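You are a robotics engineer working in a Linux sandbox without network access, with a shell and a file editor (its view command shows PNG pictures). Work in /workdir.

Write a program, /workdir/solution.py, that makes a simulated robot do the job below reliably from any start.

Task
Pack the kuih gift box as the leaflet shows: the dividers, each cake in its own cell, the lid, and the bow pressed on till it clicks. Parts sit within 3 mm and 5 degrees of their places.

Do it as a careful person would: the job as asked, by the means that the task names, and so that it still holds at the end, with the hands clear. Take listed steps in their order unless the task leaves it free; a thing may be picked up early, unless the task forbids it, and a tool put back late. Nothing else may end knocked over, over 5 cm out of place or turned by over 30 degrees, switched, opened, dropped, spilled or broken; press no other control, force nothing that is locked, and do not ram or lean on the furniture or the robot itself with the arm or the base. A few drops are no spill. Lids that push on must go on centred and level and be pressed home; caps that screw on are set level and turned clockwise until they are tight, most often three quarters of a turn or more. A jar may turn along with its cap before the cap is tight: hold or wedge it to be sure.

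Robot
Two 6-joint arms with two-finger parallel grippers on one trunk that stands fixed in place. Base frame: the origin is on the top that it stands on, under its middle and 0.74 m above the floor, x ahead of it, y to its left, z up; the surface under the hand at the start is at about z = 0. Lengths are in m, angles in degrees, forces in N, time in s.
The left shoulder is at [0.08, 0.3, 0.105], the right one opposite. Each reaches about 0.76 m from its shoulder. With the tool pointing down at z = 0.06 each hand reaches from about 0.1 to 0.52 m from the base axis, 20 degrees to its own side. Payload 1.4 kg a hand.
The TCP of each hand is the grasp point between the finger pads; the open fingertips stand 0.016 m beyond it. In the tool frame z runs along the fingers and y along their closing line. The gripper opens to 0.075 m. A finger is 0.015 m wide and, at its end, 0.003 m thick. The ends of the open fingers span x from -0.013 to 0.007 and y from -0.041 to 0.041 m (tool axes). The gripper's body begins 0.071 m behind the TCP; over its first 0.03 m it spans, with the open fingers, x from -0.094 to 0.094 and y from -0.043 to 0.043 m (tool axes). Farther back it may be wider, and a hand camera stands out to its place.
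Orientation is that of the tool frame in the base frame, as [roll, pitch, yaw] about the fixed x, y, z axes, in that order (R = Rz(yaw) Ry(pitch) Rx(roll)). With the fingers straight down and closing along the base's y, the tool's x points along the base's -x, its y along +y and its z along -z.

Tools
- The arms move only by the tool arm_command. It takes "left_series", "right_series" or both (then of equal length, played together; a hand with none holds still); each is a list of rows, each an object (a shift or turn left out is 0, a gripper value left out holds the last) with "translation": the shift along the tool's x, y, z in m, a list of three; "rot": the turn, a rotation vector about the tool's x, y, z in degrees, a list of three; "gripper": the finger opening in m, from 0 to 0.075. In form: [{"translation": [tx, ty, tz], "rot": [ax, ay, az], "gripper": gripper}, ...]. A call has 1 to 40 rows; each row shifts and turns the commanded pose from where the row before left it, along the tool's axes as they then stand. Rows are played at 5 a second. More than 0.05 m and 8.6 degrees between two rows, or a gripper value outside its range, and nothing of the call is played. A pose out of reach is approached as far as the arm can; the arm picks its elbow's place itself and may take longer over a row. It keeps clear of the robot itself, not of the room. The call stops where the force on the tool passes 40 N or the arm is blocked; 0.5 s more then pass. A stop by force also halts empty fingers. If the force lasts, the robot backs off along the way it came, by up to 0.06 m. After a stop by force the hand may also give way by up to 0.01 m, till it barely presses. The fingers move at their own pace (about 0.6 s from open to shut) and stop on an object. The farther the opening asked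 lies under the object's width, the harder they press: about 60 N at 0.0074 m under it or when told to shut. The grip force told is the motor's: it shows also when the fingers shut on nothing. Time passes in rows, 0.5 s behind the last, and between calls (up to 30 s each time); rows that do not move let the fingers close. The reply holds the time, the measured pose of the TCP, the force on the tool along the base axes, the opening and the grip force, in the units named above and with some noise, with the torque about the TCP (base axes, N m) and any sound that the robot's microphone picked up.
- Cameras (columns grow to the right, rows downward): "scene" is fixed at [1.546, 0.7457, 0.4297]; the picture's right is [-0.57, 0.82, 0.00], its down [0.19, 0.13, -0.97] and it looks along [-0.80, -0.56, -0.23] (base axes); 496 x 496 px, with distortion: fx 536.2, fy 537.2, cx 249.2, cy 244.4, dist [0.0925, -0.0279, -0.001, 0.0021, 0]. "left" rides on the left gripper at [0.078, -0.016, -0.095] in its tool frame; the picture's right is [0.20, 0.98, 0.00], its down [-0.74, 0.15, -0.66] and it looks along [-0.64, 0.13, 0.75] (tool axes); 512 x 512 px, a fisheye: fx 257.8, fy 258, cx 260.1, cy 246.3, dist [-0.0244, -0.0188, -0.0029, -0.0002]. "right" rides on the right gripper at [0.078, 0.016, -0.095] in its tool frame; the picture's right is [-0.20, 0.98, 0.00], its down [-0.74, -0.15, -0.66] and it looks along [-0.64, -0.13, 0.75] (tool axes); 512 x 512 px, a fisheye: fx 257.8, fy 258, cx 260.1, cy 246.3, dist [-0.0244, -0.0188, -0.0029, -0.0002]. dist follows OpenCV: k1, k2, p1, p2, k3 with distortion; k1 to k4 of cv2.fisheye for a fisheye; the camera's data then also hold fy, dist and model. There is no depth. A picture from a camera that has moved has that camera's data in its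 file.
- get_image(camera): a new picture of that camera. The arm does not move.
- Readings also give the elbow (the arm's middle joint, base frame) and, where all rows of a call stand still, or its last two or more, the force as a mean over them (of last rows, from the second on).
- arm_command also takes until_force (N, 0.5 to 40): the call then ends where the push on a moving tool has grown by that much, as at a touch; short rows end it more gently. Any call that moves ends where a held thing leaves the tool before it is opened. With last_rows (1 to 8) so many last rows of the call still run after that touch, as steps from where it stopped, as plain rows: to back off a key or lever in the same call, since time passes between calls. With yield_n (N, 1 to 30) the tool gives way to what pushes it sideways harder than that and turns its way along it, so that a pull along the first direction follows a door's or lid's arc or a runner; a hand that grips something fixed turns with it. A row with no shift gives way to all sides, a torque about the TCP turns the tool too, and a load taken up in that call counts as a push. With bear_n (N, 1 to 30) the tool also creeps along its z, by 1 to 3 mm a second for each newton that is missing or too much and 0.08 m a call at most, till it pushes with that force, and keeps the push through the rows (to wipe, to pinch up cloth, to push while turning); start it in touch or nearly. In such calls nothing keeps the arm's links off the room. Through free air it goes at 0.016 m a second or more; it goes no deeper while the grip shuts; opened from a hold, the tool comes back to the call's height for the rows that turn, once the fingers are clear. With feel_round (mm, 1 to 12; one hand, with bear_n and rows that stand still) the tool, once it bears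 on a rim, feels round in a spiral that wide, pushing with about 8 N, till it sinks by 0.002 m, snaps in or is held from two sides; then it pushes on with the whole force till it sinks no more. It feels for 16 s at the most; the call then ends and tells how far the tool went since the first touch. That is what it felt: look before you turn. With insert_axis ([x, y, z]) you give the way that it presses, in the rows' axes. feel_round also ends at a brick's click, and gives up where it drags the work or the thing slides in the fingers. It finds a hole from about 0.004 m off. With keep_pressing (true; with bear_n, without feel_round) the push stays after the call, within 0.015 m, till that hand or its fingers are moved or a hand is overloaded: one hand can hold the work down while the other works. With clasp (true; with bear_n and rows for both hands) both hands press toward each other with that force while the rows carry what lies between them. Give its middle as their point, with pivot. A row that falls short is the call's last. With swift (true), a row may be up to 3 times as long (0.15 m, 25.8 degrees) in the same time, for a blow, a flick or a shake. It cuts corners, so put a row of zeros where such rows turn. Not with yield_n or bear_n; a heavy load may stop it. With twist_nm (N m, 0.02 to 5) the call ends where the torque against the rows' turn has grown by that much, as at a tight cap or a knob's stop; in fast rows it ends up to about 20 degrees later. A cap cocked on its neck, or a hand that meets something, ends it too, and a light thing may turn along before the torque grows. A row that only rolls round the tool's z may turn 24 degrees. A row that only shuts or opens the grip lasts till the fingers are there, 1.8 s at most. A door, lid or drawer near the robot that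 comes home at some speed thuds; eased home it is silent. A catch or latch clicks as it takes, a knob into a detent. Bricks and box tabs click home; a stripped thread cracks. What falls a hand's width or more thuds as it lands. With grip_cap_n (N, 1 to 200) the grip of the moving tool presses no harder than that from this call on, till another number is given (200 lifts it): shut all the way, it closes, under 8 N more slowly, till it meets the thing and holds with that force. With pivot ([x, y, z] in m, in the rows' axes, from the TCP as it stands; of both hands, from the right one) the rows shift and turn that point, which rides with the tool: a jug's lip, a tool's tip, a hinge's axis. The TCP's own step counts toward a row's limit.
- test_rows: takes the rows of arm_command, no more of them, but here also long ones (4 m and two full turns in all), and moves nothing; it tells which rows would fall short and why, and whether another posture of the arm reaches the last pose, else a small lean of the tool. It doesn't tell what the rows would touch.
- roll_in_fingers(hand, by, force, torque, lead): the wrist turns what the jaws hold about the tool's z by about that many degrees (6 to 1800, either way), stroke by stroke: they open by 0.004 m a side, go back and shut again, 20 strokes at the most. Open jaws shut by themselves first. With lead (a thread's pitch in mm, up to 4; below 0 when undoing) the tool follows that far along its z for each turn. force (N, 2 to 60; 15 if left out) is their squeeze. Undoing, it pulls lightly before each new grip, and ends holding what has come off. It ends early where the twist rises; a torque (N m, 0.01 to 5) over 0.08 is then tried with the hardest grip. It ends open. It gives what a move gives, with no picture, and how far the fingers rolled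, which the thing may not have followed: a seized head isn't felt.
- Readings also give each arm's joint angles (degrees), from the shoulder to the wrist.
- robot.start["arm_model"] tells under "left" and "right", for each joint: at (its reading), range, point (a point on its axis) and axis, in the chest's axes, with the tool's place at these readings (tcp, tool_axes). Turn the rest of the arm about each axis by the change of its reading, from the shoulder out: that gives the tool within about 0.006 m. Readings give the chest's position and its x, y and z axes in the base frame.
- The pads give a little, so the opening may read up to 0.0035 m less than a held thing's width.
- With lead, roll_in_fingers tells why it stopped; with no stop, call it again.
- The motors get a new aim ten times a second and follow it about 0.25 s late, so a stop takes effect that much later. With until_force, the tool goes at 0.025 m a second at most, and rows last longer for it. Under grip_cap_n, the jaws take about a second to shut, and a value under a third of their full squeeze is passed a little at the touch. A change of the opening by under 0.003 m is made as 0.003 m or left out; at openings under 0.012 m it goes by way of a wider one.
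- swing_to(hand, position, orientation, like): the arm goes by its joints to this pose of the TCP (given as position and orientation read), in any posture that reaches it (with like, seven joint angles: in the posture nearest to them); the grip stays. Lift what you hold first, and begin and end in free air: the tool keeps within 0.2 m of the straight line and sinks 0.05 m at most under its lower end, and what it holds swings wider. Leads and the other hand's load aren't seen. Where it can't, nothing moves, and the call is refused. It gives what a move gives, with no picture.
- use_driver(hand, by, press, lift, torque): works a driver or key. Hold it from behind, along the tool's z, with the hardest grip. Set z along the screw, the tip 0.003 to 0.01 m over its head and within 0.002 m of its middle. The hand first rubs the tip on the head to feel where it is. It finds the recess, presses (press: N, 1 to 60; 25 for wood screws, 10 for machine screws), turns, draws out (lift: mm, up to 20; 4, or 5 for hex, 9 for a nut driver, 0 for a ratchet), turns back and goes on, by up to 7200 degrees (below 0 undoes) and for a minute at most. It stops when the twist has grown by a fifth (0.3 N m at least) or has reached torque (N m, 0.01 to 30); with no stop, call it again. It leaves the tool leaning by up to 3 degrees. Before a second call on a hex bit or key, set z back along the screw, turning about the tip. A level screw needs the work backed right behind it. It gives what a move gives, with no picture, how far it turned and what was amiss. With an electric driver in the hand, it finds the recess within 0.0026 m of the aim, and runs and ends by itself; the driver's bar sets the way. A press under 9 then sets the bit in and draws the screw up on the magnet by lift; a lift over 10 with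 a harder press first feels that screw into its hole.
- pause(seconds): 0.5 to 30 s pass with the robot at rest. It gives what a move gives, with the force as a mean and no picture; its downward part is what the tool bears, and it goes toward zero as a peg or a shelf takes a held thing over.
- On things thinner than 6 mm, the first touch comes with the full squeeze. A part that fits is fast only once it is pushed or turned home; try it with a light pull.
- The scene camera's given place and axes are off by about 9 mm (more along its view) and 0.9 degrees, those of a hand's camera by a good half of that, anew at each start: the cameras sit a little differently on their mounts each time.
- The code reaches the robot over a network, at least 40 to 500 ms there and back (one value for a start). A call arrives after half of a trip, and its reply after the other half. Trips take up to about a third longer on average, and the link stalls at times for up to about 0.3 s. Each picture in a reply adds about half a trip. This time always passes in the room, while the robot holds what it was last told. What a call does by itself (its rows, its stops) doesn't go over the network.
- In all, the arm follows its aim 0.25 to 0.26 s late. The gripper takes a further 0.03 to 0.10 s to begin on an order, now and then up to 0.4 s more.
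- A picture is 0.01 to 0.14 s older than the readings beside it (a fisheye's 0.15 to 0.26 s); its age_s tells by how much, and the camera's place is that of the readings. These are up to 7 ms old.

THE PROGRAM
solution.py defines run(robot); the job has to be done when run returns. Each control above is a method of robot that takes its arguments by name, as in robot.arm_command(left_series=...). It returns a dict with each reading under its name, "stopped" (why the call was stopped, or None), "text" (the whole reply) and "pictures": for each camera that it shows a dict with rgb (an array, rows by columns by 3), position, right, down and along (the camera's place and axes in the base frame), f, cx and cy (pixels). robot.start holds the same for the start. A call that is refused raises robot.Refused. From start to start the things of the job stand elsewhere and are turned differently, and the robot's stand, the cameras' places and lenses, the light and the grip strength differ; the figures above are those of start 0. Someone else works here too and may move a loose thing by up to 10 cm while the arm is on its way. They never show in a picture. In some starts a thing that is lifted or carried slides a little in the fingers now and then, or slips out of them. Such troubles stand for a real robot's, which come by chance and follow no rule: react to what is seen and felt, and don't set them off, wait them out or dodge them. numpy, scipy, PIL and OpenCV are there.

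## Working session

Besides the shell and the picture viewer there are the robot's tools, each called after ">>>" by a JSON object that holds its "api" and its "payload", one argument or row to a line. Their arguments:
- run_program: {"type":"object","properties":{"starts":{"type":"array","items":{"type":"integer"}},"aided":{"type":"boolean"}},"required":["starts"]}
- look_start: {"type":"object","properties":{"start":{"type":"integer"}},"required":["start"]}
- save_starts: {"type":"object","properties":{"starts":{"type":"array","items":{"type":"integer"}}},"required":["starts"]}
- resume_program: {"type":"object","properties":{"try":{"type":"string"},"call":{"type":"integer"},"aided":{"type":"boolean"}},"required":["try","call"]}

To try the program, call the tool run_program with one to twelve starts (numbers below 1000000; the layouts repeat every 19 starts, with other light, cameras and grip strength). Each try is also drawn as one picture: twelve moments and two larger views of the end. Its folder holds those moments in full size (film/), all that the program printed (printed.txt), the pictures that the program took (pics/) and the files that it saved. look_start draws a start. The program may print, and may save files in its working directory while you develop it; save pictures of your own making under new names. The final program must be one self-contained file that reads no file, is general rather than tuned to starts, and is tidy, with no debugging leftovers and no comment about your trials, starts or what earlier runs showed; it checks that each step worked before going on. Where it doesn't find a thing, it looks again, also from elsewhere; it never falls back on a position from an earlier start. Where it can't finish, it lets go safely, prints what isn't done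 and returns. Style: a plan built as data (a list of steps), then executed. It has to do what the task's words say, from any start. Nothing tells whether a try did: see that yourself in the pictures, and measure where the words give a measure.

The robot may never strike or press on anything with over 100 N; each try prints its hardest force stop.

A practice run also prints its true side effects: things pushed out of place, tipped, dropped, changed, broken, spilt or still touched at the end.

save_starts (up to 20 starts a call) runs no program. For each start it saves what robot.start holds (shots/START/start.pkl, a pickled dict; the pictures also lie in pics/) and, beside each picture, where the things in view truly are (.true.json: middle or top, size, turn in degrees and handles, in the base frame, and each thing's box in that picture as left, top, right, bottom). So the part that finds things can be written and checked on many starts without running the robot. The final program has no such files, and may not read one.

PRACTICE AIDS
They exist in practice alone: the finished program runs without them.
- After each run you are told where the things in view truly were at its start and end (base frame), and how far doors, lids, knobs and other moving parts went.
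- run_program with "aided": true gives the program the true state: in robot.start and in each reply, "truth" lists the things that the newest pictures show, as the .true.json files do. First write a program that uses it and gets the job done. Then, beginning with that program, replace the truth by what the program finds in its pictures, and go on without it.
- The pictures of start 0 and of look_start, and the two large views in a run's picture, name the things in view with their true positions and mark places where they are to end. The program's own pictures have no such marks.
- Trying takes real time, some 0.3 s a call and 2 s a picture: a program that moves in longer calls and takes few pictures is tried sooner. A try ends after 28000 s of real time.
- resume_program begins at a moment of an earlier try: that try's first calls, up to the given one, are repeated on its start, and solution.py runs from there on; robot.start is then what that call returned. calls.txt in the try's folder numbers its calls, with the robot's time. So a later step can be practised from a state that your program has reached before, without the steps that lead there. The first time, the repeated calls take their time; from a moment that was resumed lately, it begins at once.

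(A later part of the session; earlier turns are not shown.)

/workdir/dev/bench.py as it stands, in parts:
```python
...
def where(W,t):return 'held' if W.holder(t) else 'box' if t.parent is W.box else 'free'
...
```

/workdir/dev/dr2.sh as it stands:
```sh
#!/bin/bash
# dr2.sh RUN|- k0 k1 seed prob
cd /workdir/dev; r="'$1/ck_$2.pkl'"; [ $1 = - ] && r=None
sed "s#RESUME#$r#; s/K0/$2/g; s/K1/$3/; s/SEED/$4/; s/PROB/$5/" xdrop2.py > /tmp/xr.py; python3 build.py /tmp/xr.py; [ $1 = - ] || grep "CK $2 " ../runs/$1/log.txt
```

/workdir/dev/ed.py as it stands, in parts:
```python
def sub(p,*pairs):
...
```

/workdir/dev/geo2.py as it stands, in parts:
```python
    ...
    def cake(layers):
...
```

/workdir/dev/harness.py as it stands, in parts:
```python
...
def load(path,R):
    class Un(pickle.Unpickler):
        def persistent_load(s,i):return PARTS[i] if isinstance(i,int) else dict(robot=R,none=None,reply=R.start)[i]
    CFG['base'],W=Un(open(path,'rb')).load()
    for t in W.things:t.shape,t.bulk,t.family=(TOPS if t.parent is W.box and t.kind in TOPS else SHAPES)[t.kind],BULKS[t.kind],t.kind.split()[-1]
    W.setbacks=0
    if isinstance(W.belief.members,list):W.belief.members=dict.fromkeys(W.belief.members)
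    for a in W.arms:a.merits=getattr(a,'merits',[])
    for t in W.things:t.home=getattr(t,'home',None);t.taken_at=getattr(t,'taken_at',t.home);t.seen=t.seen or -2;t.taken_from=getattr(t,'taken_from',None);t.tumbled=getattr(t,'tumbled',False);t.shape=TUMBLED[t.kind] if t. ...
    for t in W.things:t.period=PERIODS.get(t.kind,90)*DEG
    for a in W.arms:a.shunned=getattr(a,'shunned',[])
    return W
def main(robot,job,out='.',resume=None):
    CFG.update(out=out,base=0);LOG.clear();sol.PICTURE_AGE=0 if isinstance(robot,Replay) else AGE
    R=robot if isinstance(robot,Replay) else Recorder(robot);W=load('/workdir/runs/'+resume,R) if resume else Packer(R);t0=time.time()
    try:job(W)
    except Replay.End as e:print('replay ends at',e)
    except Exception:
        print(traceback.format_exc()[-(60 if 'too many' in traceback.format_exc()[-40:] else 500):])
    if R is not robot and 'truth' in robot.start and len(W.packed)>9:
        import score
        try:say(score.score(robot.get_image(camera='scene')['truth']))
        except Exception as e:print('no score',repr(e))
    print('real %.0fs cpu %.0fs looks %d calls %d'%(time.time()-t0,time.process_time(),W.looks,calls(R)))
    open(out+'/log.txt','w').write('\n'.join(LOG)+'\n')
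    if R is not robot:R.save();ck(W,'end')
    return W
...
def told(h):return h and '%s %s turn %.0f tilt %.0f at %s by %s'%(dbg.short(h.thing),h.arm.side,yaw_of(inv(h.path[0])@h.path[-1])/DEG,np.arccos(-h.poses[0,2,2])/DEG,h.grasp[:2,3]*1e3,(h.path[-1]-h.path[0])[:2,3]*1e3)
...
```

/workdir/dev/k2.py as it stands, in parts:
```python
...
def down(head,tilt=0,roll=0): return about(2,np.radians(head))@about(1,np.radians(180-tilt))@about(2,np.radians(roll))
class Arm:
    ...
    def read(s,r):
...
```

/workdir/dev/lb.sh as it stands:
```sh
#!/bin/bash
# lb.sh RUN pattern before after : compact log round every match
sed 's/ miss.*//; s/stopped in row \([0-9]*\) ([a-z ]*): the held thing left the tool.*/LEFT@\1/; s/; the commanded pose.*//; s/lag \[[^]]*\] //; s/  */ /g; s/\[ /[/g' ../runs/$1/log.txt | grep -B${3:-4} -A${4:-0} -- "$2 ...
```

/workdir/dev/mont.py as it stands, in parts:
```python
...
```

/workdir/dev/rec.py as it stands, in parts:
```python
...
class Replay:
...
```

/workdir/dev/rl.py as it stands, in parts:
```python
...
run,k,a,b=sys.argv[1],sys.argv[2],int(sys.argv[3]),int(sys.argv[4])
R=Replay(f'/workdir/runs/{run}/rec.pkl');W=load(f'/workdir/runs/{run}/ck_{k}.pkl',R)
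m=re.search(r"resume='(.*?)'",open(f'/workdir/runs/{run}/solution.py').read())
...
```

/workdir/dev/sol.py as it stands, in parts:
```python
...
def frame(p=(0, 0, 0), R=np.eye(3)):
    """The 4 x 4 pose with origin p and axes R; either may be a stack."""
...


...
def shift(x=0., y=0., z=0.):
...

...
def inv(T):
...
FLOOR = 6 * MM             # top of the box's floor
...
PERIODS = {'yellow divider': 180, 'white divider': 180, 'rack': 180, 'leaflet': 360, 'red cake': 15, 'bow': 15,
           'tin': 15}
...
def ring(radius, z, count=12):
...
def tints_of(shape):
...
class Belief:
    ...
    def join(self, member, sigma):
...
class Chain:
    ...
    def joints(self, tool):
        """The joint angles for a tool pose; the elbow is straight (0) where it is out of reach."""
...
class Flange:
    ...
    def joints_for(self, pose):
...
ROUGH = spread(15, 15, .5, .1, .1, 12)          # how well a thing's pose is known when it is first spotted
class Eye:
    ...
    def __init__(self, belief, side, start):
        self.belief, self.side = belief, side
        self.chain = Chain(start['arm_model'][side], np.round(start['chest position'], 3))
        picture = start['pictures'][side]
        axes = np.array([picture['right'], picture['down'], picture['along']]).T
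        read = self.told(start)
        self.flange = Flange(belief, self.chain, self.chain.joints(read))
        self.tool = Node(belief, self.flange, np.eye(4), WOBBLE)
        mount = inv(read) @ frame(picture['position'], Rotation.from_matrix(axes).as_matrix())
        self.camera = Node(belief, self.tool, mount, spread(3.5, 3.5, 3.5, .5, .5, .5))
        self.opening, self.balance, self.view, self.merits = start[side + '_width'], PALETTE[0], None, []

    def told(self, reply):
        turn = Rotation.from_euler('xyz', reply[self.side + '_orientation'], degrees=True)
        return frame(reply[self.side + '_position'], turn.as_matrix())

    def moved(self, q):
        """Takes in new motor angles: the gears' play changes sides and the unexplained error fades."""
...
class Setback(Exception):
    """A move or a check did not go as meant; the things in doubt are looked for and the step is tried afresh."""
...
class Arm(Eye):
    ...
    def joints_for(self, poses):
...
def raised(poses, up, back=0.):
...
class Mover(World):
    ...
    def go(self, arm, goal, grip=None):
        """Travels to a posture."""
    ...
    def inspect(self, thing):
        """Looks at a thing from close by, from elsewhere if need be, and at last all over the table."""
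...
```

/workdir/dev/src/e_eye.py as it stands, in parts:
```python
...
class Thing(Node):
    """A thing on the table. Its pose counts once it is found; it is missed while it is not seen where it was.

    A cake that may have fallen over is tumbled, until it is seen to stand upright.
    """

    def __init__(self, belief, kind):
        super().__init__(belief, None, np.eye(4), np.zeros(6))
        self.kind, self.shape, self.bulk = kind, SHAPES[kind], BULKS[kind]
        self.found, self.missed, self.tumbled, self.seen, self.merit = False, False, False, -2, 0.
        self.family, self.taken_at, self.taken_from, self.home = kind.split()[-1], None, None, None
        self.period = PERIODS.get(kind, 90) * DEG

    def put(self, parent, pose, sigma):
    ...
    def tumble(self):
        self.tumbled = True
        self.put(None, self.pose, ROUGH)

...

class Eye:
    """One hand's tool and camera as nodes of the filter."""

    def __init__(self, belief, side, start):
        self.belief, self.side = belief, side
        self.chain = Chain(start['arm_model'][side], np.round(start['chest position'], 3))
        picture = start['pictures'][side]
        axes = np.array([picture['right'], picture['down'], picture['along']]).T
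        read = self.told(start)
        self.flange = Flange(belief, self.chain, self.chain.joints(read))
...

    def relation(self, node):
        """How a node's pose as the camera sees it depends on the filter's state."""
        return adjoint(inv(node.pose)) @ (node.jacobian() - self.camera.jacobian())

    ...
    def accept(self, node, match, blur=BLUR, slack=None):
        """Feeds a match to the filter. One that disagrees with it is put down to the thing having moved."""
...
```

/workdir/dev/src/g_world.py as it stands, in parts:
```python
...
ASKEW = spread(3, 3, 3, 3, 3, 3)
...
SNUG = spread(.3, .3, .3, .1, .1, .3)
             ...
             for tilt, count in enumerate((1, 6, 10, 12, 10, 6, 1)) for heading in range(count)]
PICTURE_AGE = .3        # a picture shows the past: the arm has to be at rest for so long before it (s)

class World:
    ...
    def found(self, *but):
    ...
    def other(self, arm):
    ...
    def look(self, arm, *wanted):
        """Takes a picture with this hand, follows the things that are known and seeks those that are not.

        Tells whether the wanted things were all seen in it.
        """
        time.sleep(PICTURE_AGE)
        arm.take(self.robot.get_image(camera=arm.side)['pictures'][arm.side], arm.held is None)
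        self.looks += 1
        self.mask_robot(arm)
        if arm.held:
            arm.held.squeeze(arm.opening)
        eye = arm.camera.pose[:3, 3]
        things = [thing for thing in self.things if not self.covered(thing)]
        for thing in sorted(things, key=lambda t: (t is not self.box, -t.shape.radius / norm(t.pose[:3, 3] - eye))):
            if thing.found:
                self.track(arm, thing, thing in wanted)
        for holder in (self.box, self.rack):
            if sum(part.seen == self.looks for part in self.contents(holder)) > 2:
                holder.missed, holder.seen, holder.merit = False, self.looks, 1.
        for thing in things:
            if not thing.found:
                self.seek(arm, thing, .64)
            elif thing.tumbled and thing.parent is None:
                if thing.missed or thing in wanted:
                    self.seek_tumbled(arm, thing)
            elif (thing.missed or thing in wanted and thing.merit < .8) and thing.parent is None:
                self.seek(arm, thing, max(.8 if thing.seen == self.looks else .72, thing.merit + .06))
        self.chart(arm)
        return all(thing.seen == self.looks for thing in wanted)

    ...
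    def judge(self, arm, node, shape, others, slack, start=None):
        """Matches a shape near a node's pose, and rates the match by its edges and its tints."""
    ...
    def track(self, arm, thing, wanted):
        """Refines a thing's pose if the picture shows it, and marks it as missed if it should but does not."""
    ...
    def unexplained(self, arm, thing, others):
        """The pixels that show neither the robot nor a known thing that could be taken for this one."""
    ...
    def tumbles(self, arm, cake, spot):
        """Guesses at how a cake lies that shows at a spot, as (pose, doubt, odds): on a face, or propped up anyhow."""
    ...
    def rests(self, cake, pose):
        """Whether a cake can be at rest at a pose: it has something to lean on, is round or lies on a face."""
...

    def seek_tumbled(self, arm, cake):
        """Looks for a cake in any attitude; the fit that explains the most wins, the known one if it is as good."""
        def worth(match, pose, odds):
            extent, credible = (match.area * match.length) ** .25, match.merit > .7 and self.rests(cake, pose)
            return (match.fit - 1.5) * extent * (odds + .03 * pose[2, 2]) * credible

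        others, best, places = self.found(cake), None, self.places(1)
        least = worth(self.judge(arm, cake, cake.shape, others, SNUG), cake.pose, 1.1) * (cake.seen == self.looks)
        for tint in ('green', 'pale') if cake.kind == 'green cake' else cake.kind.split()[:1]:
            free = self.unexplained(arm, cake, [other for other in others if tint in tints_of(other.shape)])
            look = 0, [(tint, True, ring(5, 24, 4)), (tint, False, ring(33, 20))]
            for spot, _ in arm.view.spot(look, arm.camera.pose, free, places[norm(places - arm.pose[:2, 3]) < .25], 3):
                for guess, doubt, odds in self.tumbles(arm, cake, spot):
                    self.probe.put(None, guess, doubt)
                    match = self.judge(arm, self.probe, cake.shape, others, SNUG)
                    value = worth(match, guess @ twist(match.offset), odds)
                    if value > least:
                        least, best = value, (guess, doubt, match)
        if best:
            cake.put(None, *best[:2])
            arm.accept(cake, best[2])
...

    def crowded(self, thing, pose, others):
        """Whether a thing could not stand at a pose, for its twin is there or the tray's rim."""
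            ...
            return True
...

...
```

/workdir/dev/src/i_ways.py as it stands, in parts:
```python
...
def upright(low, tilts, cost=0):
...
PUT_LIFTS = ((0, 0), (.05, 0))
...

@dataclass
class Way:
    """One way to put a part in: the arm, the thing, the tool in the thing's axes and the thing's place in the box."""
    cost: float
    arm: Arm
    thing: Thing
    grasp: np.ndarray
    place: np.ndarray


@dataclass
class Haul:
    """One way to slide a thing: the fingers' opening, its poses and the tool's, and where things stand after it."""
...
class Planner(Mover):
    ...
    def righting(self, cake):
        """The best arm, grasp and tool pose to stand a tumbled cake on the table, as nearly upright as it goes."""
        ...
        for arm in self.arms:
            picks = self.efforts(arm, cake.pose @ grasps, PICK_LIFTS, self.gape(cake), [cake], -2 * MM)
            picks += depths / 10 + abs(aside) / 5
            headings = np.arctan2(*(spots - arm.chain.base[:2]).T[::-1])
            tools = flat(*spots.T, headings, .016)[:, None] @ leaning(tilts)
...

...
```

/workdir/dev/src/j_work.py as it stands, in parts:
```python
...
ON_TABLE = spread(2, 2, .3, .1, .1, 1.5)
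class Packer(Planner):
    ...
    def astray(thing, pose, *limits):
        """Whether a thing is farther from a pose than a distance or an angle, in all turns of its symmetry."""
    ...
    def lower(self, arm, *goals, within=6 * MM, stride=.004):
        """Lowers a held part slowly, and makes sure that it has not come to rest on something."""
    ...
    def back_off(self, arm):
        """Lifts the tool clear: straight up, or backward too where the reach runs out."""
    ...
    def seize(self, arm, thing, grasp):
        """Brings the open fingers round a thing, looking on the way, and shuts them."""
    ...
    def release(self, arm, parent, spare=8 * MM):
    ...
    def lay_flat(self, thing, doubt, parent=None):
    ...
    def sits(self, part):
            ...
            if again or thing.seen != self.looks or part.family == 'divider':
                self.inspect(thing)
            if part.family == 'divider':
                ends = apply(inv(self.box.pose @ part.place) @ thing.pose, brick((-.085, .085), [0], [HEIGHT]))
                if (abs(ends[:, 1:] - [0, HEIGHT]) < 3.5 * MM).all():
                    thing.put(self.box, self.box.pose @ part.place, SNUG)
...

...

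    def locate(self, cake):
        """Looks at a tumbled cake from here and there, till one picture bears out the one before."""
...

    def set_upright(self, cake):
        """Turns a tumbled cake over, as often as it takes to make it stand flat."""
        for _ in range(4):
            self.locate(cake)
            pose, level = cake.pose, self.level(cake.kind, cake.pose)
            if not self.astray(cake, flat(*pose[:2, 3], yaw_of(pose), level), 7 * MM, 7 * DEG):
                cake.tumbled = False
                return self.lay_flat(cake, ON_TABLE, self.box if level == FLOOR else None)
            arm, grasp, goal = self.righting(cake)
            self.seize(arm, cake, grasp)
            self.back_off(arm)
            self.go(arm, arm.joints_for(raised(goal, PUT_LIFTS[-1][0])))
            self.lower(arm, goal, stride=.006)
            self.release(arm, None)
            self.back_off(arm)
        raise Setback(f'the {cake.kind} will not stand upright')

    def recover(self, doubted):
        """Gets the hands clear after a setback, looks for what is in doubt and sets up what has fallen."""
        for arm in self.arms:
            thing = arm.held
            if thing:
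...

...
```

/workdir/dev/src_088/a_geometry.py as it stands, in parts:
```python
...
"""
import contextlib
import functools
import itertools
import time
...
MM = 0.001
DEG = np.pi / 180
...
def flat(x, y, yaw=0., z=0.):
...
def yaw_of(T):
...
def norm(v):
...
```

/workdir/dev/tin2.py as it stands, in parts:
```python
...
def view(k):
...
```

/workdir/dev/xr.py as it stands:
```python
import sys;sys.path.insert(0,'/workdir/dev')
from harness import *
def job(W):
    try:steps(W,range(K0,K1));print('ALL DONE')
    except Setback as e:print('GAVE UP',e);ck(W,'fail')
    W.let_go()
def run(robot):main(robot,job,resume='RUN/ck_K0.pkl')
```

```bash
cd /workdir/dev; python3 mont.py ../runs/090_start135/L0{64,68,70,72,74,78}.jpg -c 3 -s .6; ./lb.sh 090_start135 'hand met' 1 0 | cut -c1-140; grep -A1 " 224 t598" ../runs/090_start135/log.txt | cut -c1-200
```

```text
 224 t598 r 4 p [188.4 -395. 28. ] F [-4.1 -0.5 10.9] w49.5 g0.0 
SETBACK the hand met something
--
 243 t768 r 4 p [189.6 -396. 30.2] F [-4.8 0.2 12.5] w49.5 g0.0 
SETBACK the hand met something
--
 255 t871 r 4 p [189.5 -395.1 27.7] F [-4.1 0.1 11.2] w49.8 g0.1 
SETBACK the hand met something
--
 265 t954 r 4 p [189.5 -395.3 30. ] F [-7.8 0.9 13.8] w49.5 g0.0 
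SETBACK the hand met something
--
 275 t1033 r 4 p [189. -394.1 27.9] F [-4.4 0.3 12.3] w49.5 g0.0 
SETBACK the hand met something
  224 t598 r 4 p [ 188.4 -395.    28. ] lag [ 1.9  2.1 -9.8] F [-4.1 -0.5 10.9] w49.5 g0.0   miss [-1.1 -1.3  9. ] 0.2
SETBACK the hand met something
```

View /workdir/dev/v.png

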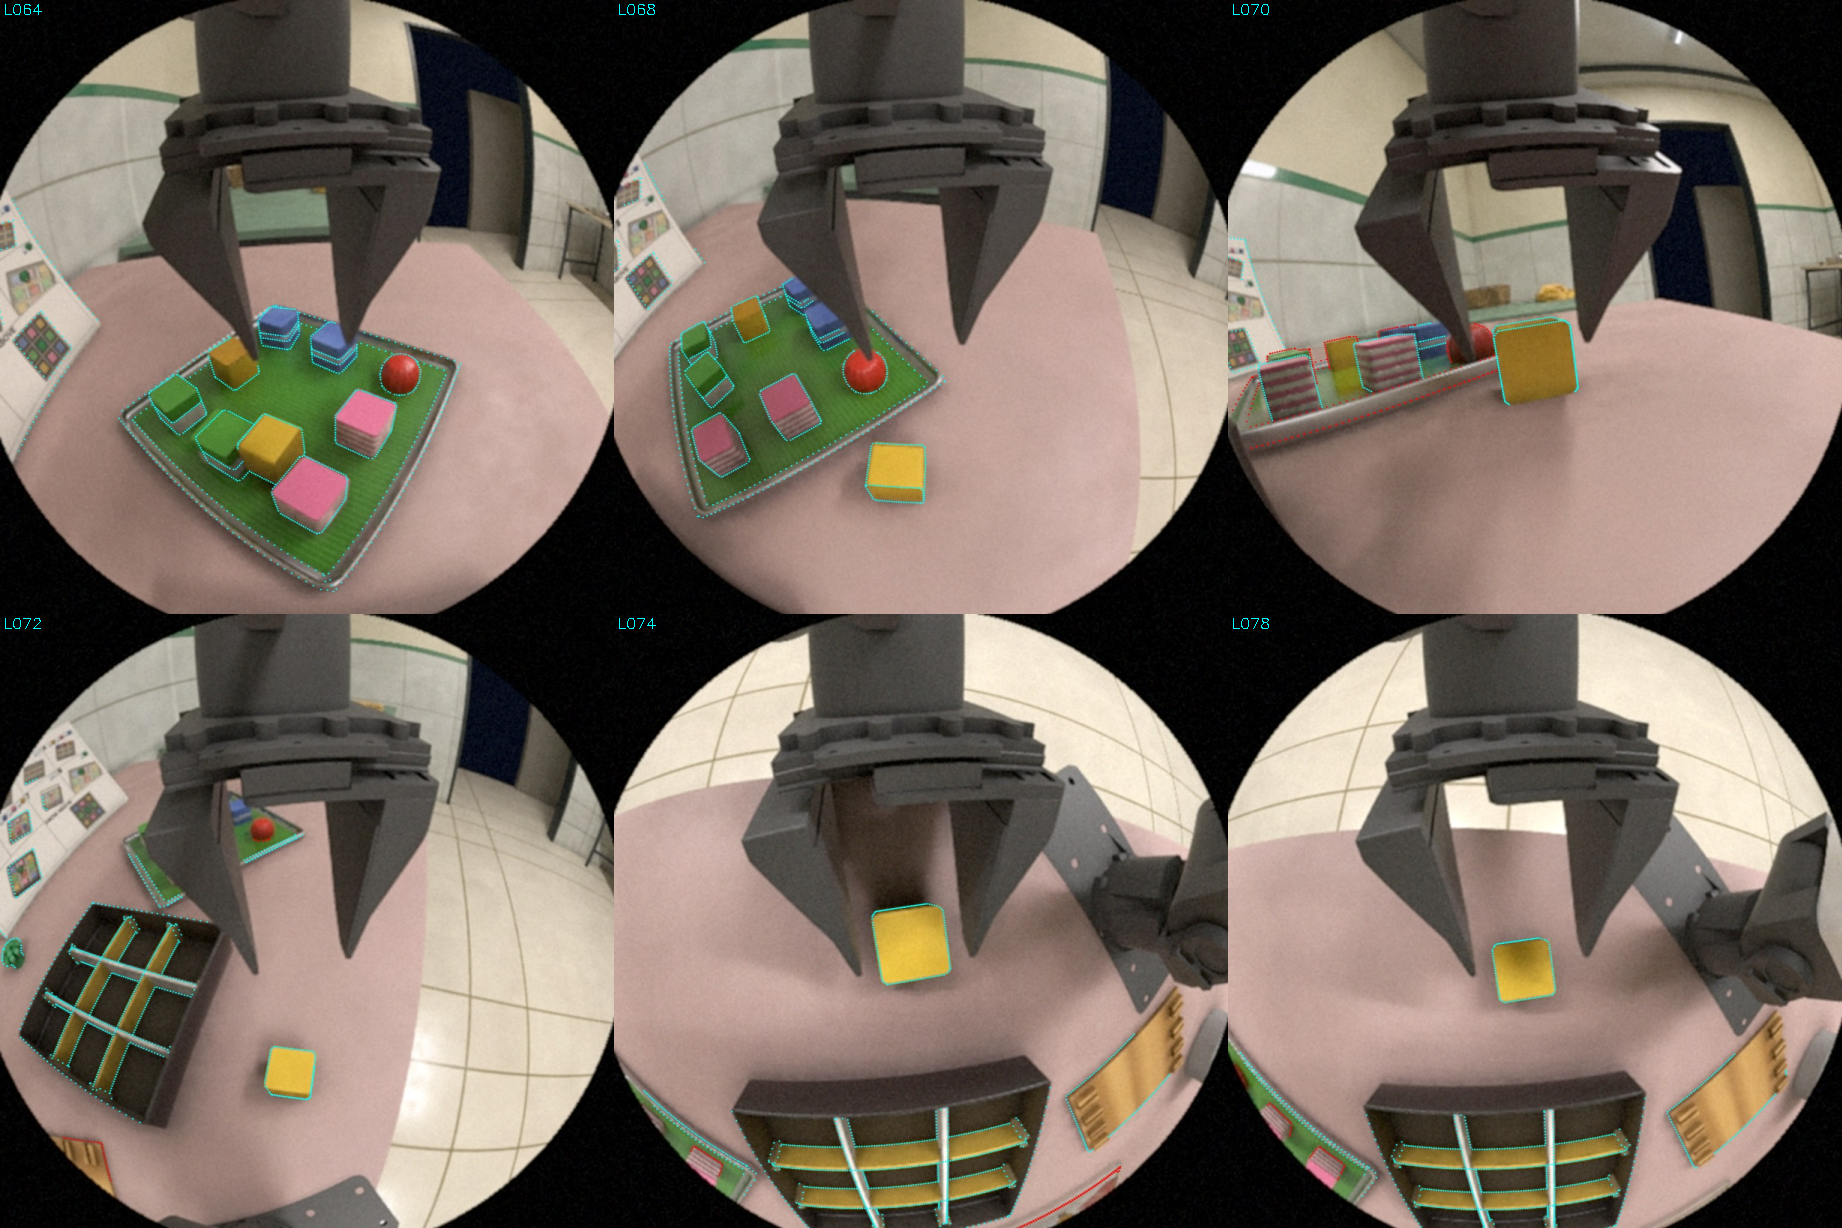

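```bash
cd /workdir/dev; sed -n 43,100p src/b_things.py; sed -n 138,156p src/b_things.py; sed -n 196,206p src/b_things.py
```

```text
def cake_shape(*layers):
    return Shape([(stuff, slab(16, 2.1, zs)) for stuff, zs in layers])


def on_leaflet(u, v, out=0):
    """The point u mm from the leaflet's left edge and v mm up from its foot; x points out of its face."""
    return out - .485 * v, u - 214, .875 * v


STEP_PICTURES = [[(u + 102.5 * (k % 4), v - 88 * (k // 4)) for u, v in ((46, 249), (98, 237), (77, 191), (24, 207))]
                 for k in range(7)]
PICTURES = STEP_PICTURES + [[(90, 87), (158, 72), (133, 12), (66, 32)], [(283, 12), (352, 12), (352, 81), (283, 81)]]


def leaflet_shape():
    board = [on_leaflet(*corner) for corner in brick((0, 428), (0, 303), (-3, 0))]
    return Shape([('paper', board)] + [('print', [on_leaflet(u, v, out) for u, v in picture for out in (0, .3)])
                                       for picture in PICTURES])


# A finger from its tip back: tool z, x of its back edge, and y of its inner and outer faces (mm).
FINGER = [(14, -1, .2, 2.7), (8, -10, .2, 3.8), (0, -17, .2, 5.3), (-9, -25.6, .8, 6.7), (-16, -31.7, 1.2, 8.7),
          (-28, -43, 2, 13.8), (-40, -52, 2.5, 18.7), (-49, -58, 2.5, 22.5), (-72, -75, 2.5, 24)]
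FRONT = 7                  # tool x of the fingers' front faces (mm)


@functools.lru_cache(64)
def hand_shape(opening):
    """The gripper at an opening given in mm."""
    fingers = [('hand', [(x, side * (opening / 2 + y), z) for z, back, inner, outer in FINGER[i:i + 2]
                         for x, y in ((FRONT, 0), (FRONT, outer), (back, inner), (back, inner + 1))], i < 7)
               for side in (1, -1) for i in range(len(FINGER) - 1)]
    return Shape(fingers + [('hand', brick((-90, 8), (-70, 70), (-112, -64)), False),
                            ('hand', brick((-70, -7), (-32, 32), (-220, -112)), False)])


@functools.lru_cache(64)
def hand_balls(opening, camera_y):
    """Balls (x, y, z, radius) that fill the gripper and its camera at an opening given in mm."""
    table, balls = np.array(FINGER, float)[::-1], []
    for z in (13, 8, 2, -5, -13, -23, -36, -52):
        back, outer = (np.interp(z, table[:, 0], table[:, column]) for column in (1, 3))
        for x, r in ((FRONT - outer / 2, outer / 2), ((FRONT + back) / 2, outer / 3), (back + 2, 2)):
            balls += [(x, side * (opening / 2 + r), z, r) for side in (1, -1)]
    balls += [(x, y, -88, 24) for x in (-68, -44, -20) for y in (-35, 0, 35)]
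    balls += [(-44, 0, -125, 36), (-44, 0, -166, 42), (-80, 0, -166, 32)]
    balls += [(78, camera_y, -95, 16), (88, camera_y, -107, 16)]
    balls += [(52, camera_y, -112, 11), (26, camera_y / 2, -122, 11), (4, 0, -128, 14)]
    return np.array(balls) * MM


SHAPES = {
    'box': box_shape(),
    'yellow divider': divider_shape('lemon'),
    'white divider': divider_shape('white'),
    'rack': rack_shape(),
    'leaflet': leaflet_shape(),
    'tray': Shape([('leaf', brick((-102, 102), (-102, 102), (0, 3.3)))] + fourfold(
    'red cake': Shape([('red', lathe([(17.5, 0), (17.5, 26)], 8))]),
    'bow': Shape([('ribbon', lathe([(12.3, 0), (22.7, 20), (22.7, 30), (8, 37)], 8))]),
}
BULKS = SHAPES | BULKS
TRUNK = Shape([('hand', np.add(lathe([(50, 0), (50, 120)], 8), (30, 20, 0))),
               ('hand', np.add(lathe([(50, 120), (60, 900)], 8), (30, 20, 0)))]
              + [('hand', brick((0, 120), (y - 60, y + 60), (0, 90))) for y in (-300, 300)])


def square(half, z, count=4):
    """Points spread along the sides of a square."""
    side = [(half, y, z) for y in np.linspace(-half, half, 2 * count + 1)[1::2]]
    return np.concatenate([apply(about(2, k * np.pi / 2), side) for k in range(4)])


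def ring(radius, z, count=12):
    return lathe([(radius, z)], count)


    'white divider': divider_look('pale'),
}
# The tint of each stuff, and the share of its pixels that usually shows it.
TINT_OF = dict(card=('dark', .7), lemon=('yellow', .9), white=('pale', .55), gold=('gilt', .55), leaf=('green', .7),
               pink=('pink', .55), yellow=('yellow', .95), blue=('blue', .9), green=('green', .9), rice=('pale', .7),
               red=('red', .85), ribbon=('ribbon', .8), paper=('pale', .95), wood=('yellow', .9),
               crust=('crust', .8), crumb=('crumb', .8))


def tints_of(shape):
    return {tint for stuff, (tint, _) in TINT_OF.items() if STUFF.index(stuff) in shape.stuff}
```

```bash
cd /workdir/dev; cp -r src src_090; head -20 src/a_geometry.py; cat rec.py | head -40; python3 - <<'E'
from ed import sub
import re
s=open('src/g_world.py').read()
a=s.index('    def seek_tumbled(');b=s.index('    def crowded(')
s=s[:a]+'''    def weigh(self, cake, eyes, guess, doubt, odds):
        """Fits a guess at a tumbled cake to one view after the other: how much it explains, and the pose it ends at."""
        self.probe.put(None, guess, doubt)
        worth = 0
        for eye in eyes:
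            match = self.judge(eye, self.probe, cake.shape, self.found(cake), SNUG)
            if match.merit > .7:
                eye.accept(self.probe, match)
            elif eye is eyes[0]:
                return 0, guess
            worth += (match.fit - 1.5) * (match.area * match.length) ** .25
        pose = self.probe.pose
        odds += .03 * pose[2, 2] + .5 * min(pose[:2, 2] @ cake.facing, 0)
        return worth * odds * self.rests(cake, pose), pose

    def seek_tumbled(self, arm, cake):
        """Looks for a cake in any attitude, and takes the fit that explains the most in all views of it."""
        eye, places, fits = arm.frozen(), self.places(1), {}
        guesses = [(cake.pose, ASKEW, 1)]
        for tint in ('green', 'pale') if cake.kind == 'green cake' else cake.kind.split()[:1]:
            free = self.unexplained(arm, cake, [other for other in self.found(cake) if tint in tints_of(other.shape)])
            look = 0, [(tint, True, ring(5, 24, 4)), (tint, False, ring(33, 20))]
            for spot, _ in arm.view.spot(look, arm.camera.pose, free, places[norm(places - arm.pose[:2, 3]) < .25], 3):
                guesses += self.tumbles(arm, cake, spot)
        for guess in guesses:
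            worth, pose = self.weigh(cake, [eye], *guess)
            alike = (*np.round(pose[:3, 2] * 2), *np.round(pose[:2, 3] / .03))
            if worth > fits.get(alike, [0])[0]:
                fits[alike] = worth, guess
        if fits:
            cake.sights[eye] = [guess for _, guess in sorted(fits.values(), key=lambda fit: -fit[0])[:10]]
            fits = [self.weigh(cake, [first, *(other for other in cake.sights if other is not first)], *guess)
                    for first in cake.sights for guess in cake.sights[first]]
            cake.put(None, max(fits, key=lambda fit: fit[0])[1], ASKEW)
            self.track(arm, cake, False)

'''+s[b:]
open('src/g_world.py','w').write(s)
sub('src/g_world.py',
'''                if thing.missed or thing in wanted:
                    self.seek_tumbled(arm, thing)''',
'''                if len(thing.sights) < SIGHTS:
                    self.seek_tumbled(arm, thing)''',
'''PICTURE_AGE = .3 ''','''SIGHTS = 3              # from so many views it is told how a tumbled cake lies
PICTURE_AGE = .3 ''')
sub('src/e_eye.py',
'''    A cake that may have fallen over is tumbled, until it is seen to stand upright.
''','''    A cake that may have fallen over is tumbled, until it is seen to stand upright. Its sights are the views of it
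    with their best guesses, and facing is the way that its top leaned when it was last set down.
''',
'''        self.period = PERIODS.get(kind, 90) * DEG
''','''        self.period, self.sights, self.facing = PERIODS.get(kind, 90) * DEG, {}, np.zeros(2)
''',
'''        self.tumbled = True
''','''        self.tumbled, self.sights = True, {}
''',
'''class Eye:
''','''@dataclass
class Fixed:
    """A pose that the filter does not change."""
    pose: np.ndarray

    @staticmethod
    def jacobian():
        return 0


class Eye:
''',
'''    def relation(self, node):''',
'''    def frozen(self):
        """A copy that keeps the present view and the place it was taken from."""
        eye = copy.copy(self)
        eye.camera = Fixed(self.camera.pose)
        return eye

    def relation(self, node):''')
sub('src/a_geometry.py','import contextlib\n','import contextlib\nimport copy\n')
s=open('src/j_work.py').read()
a=s.index('    def locate(');b=s.index('    def recover(')
s=s[:a]+'''    def set_upright(self, cake):
        """Turns a tumbled cake over, as often as it takes to make it stand flat."""
        for _ in range(5):
            cake.tumble()
            for _ in range(SIGHTS):
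                self.inspect(cake)
            pose, level = cake.pose, self.level(cake.kind, cake.pose)
            if not self.astray(cake, flat(*pose[:2, 3], yaw_of(pose), level), 7 * MM, 7 * DEG):
                cake.tumbled, cake.facing = False, np.zeros(2)
                return self.lay_flat(cake, ON_TABLE, self.box if level == FLOOR else None)
            arm, grasp, goal = self.righting(cake)
            self.seize(arm, cake, grasp)
            self.back_off(arm)
            self.go(arm, arm.joints_for(raised(goal, PUT_LIFTS[-1][0])))
            self.lower(arm, goal, stride=.006)
            self.release(arm, None)
            cake.facing = cake.pose[:2, 2]
            self.back_off(arm)
        raise Setback(f'the {cake.kind} will not stand upright')

'''+s[b:]
open('src/j_work.py','w').write(s)
sub('src/i_ways.py',
'''            picks += depths / 10 + abs(aside) / 5
''','''            picks += np.where((cake.pose @ grasps)[..., 2, 0] < .53, depths / 10 + abs(aside) / 5, np.inf)
''')
sub('harness.py',"    for t in W.things:t.period=","    for t in W.things:t.sights={};t.facing=getattr(t,'facing',np.zeros(2));t.period=")
E
python3 build.py; awk 'length>120' src/*.py
```

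```text
"""Packs the kuih gift box as its leaflet shows: four dividers, nine cakes, the lid and the bow.

The hand cameras find each thing by its colours and match its outline to a model. All matches go into one Kalman
filter, which also learns how the arms and the cameras truly stand. What lies out of easy reach is first drawn
nearer, and the box is slid to where the hands can work in it. Every step is checked by sight and by feel, and is
taken up afresh after a setback. The plan is at the end of the file.
"""
import contextlib
import functools
import itertools
import time
from dataclasses import dataclass
from typing import Callable

import cv2
import numpy as np
from scipy.sparse import csr_matrix
from scipy.sparse.csgraph import dijkstra
from scipy.spatial import ConvexHull, cKDTree
from scipy.spatial.transform import Rotation
"""dev only: records every reply, so that a try can be replayed offline."""
import pickle,time,traceback,numpy as np,cv2
class Recorder:
    def __init__(s,robot):s.robot=robot;s.start=robot.start;s.Refused=robot.Refused;s.log=[];s.truth={}
    def __getattr__(s,name):
        def call(**kw):
            r=getattr(s.robot,name)(**kw);s.log.append((name,kw,r));return r
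        return call
    def save(s):pickle.dump((s.start,s.log),open('rec.pkl','wb'))
class Replay:
    class Refused(Exception):pass
    class End(BaseException):pass
    def __init__(s,path):s.start,s.log=pickle.load(open(path,'rb'));s.n=0
    def __getattr__(s,name):
        def call(**kw):
            if s.n>=len(s.log) or s.log[s.n][0]!=name:raise Replay.End(s.n)
            s.n+=1;return s.log[s.n-1][2]
        return call
```

```bash
cd /workdir/dev; python3 - <<'E'
from ed import sub
sub('src/j_work.py','''            self.inspect(thing)
            if thing.tumbled:
                self.set_upright(thing)
''','''            (self.set_upright if thing.tumbled else self.inspect)(thing)
''')
E
python3 build.py; cat > fall5.py <<'E'
"""fall5.py RUN:look,look,look ... : multi-view estimate of a fallen cake from recorded pictures."""
from harness import *
CFG.update(out='/tmp/rp',draw=False)
recs={}
for arg in sys.argv[1:]:
    run,looks=arg.split(':');run='/workdir/runs/090_start'+run
    if run not in recs:recs={run:Replay(run+'/rec.pkl')}
    R=recs[run];pics=[r for n,kw,r in R.log if n=='get_image' and r.get('pictures') and kw['camera']!='scene'];calls_=[(kw['camera'],r) for n,kw,r in R.log if n=='get_image']
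    good=[c for i,c in enumerate(calls_) if c[0]!='scene' and not(i+1<len(calls_) and calls_[i+1][0]=='scene')]
    W=load(run+'/ck_fail.pkl',R);cake=next(t for t in W.things if t.tumbled);cake.tumble();out=[];t0=time.time()
    cake.put(None,shift(.02,.02,.03)@flat(*cake.pose[:2,3],0),ROUGH)
    for k in map(int,looks.split(',')):
        side,reply=good[k-1]
        for a in W.arms:
            if a.side+'_position' in reply:a.moved(a.chain.joints(a.told(reply)));a.opening=reply[a.side+'_width']
        arm=W.arms[side=='right'];R.get_image=lambda camera:reply
        if side+'_position' not in reply:
            p=reply['pictures'][side];cam=frame(p['position'],np.array([p['right'],p['down'],p['along']]).T);arm.moved(arm.chain.joints(cam@inv(arm.camera.first[1])))
        r=W.look(arm,cake);T=cake.pose@shift(z=.014)
        out.append('%s t%.0f z%s m%.2f'%(T[:3,3]*1e3,np.arccos(min(T[2,2],1))/DEG,np.round(T[:2,2],1),cake.merit)+('' if r else ' MISS'))
    print(arg,'%.0fs'%(time.time()-t0),' | '.join(out).replace('  ',' '),flush=True)
E
(timeout 560 python3 fall5.py 133:66,67,68 133:70,71,74 133:75,77,78 135:63,64,65 135:71,72,75 135:76,77,78 > /tmp/f0.txt 2>&1 & timeout 560 python3 fall5.py 136:75,76,78 136:79,80,81 136:81,82,83 136:86,87,88 136:87,90,89 138:88,89,92 138:93,96,97  > /tmp/f1.txt 2>&1; wait); cat /tmp/f0.txt /tmp/f1.txt | cut -c1-200
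```

```text
133:66,67,68 52s [315.8 -87.7 17.6] t87 z[ 0. -1.] m0.84 | [315.6 -85.9 16.1] t88 z[ 0. -1.] m0.76 | [315.7 -86.2 15.9] t87 z[ 0. -1.] m0.77
133:70,71,74 47s [315.8 -87.1 15.9] t90 z[-0.1 1. ] m0.86 | [315.7 -87.1 15.7] t89 z[-0.1 1. ] m0.78 | [315.9 -86.4 15.9] t88 z[ 0. -1.] m0.73
133:75,77,78 39s [309.7 -84.2 23.2] t95 z[-1. -0.] m0.88 | [315.6 -85.1 15.9] t89 z[ 0. -1.] m0.80 | [315.5 -86.1 16.5] t89 z[ 0. -1.] m0.77
135:63,64,65 31s [ 516.7 -371.6  20.2] t90 z[1. 0.3] m0.91 | [ 517. -372.  19.8] t90 z[0.9 0.3] m0.87 | [ 516.9 -372.1  19.4] t90 z[0.9 0.3] m0.89
135:71,72,75 46s [ 191.5 -391.1  13.2] t180 z[0. 0.] m0.93 | [ 191.7 -391.1  13.1] t180 z[0. 0.] m0.92 | [ 192. -391.2  13.6] t179 z[0. 0.] m0.95
135:76,77,78 48s [ 190.9 -391.9  15. ] t91 z[-0.6 -0.8] m0.92 | [ 191.4 -392.3  13. ] t93 z[-0.5 -0.8] m0.93 | [ 191.4 -391.  13.4] t180 z[-0. 0.] m0.95
136:75,76,78 21s [257.5 23.2 28.1] t29 z[-0.1 0.5] m0.89 | [257.4 25.9 22.4] t15 z[-0. -0.3] m0.92 | [257.2 25.8 22.4] t15 z[-0. -0.3] m0.92
136:79,80,81 20s [266.8 20.1 13.7] t20 z[-0.3 0. ] m0.86 | [257.8 25.5 22.7] t16 z[-0.1 -0.3] m0.92 | [258.1 25.9 22.5] t16 z[-0. -0.3] m0.85
136:81,82,83 21s [269.4 20.2 13. ] t33 z[-0.5 0.1] m0.82 | [257.8 25.9 22.7] t15 z[-0.1 -0.3] m0.91 | [258.  25.9 22.5] t15 z[-0. -0.3] m0.88
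136:86,87,88 28s [257.3 26.2 26.1] t20 z[-0.1 -0.3] m0.94 | [258.6 25.4 22.9] t15 z[-0.1 -0.3] m0.80 | [259.2 26.9 23.7] t22 z[-0.1 -0.3] m0.94
136:87,90,89 29s [265.7 24.5 22.7] t30 z[-0.5 -0.1] m0.87 | [268.9 25.2 23.1] t29 z[-0.5 -0.1] m0.81 | [256.8 27.1 24.2] t19 z[-0. -0.3] m0.94
138:88,89,92 39s [499.2 217.7 22.2] t90 z[-0.9 -0.4] m0.92 | [499.3 217.9 22.2] t90 z[-0.9 -0.4] m0.88 | [499.2 217.9 22.3] t90 z[-0.9 -0.4] m0.87
138:93,96,97 39s [499. 217.5 22.6] t91 z[-0.9 -0.4] m0.92 | [501.3 218.3 21.8] t90 z[-1. -0.2] m0.86 | [501. 218.4 22.1] t91 z[-1. -0.2] m0.90
```

```bash
cd /workdir/dev; ./dr2.sh - 0 30 0 .35; python3 rl.py 089_start116 11 72 76 2>&1 | cut -c1-190 | tail -6
```

```text
look 72 right pc:80,87/712/2808/94   | pc [ 490.4 -437.5   17.8] t1 y12 m0.85
look 73 right pc:84,80/743/2457/118   | pc [ 491.1 -438.1   16.8] t2 y10 m0.87
look 74 right pc:69,86/733/2778/114   | pc [ 490.2 -437.1   18.1] t1 y11 m0.83
WAY pink cake right 1.2 tilt 20 at [ 0.   3.9 21.5]
look 75 right pc:88,95/234/3601/96   | pc [ 490.  -437.3   18. ] t0 y11 m0.89
look 76 right pc:73,98/198/2750/125   | pc [ 490.  -437.3   18. ] t0 y11 m0.89
```

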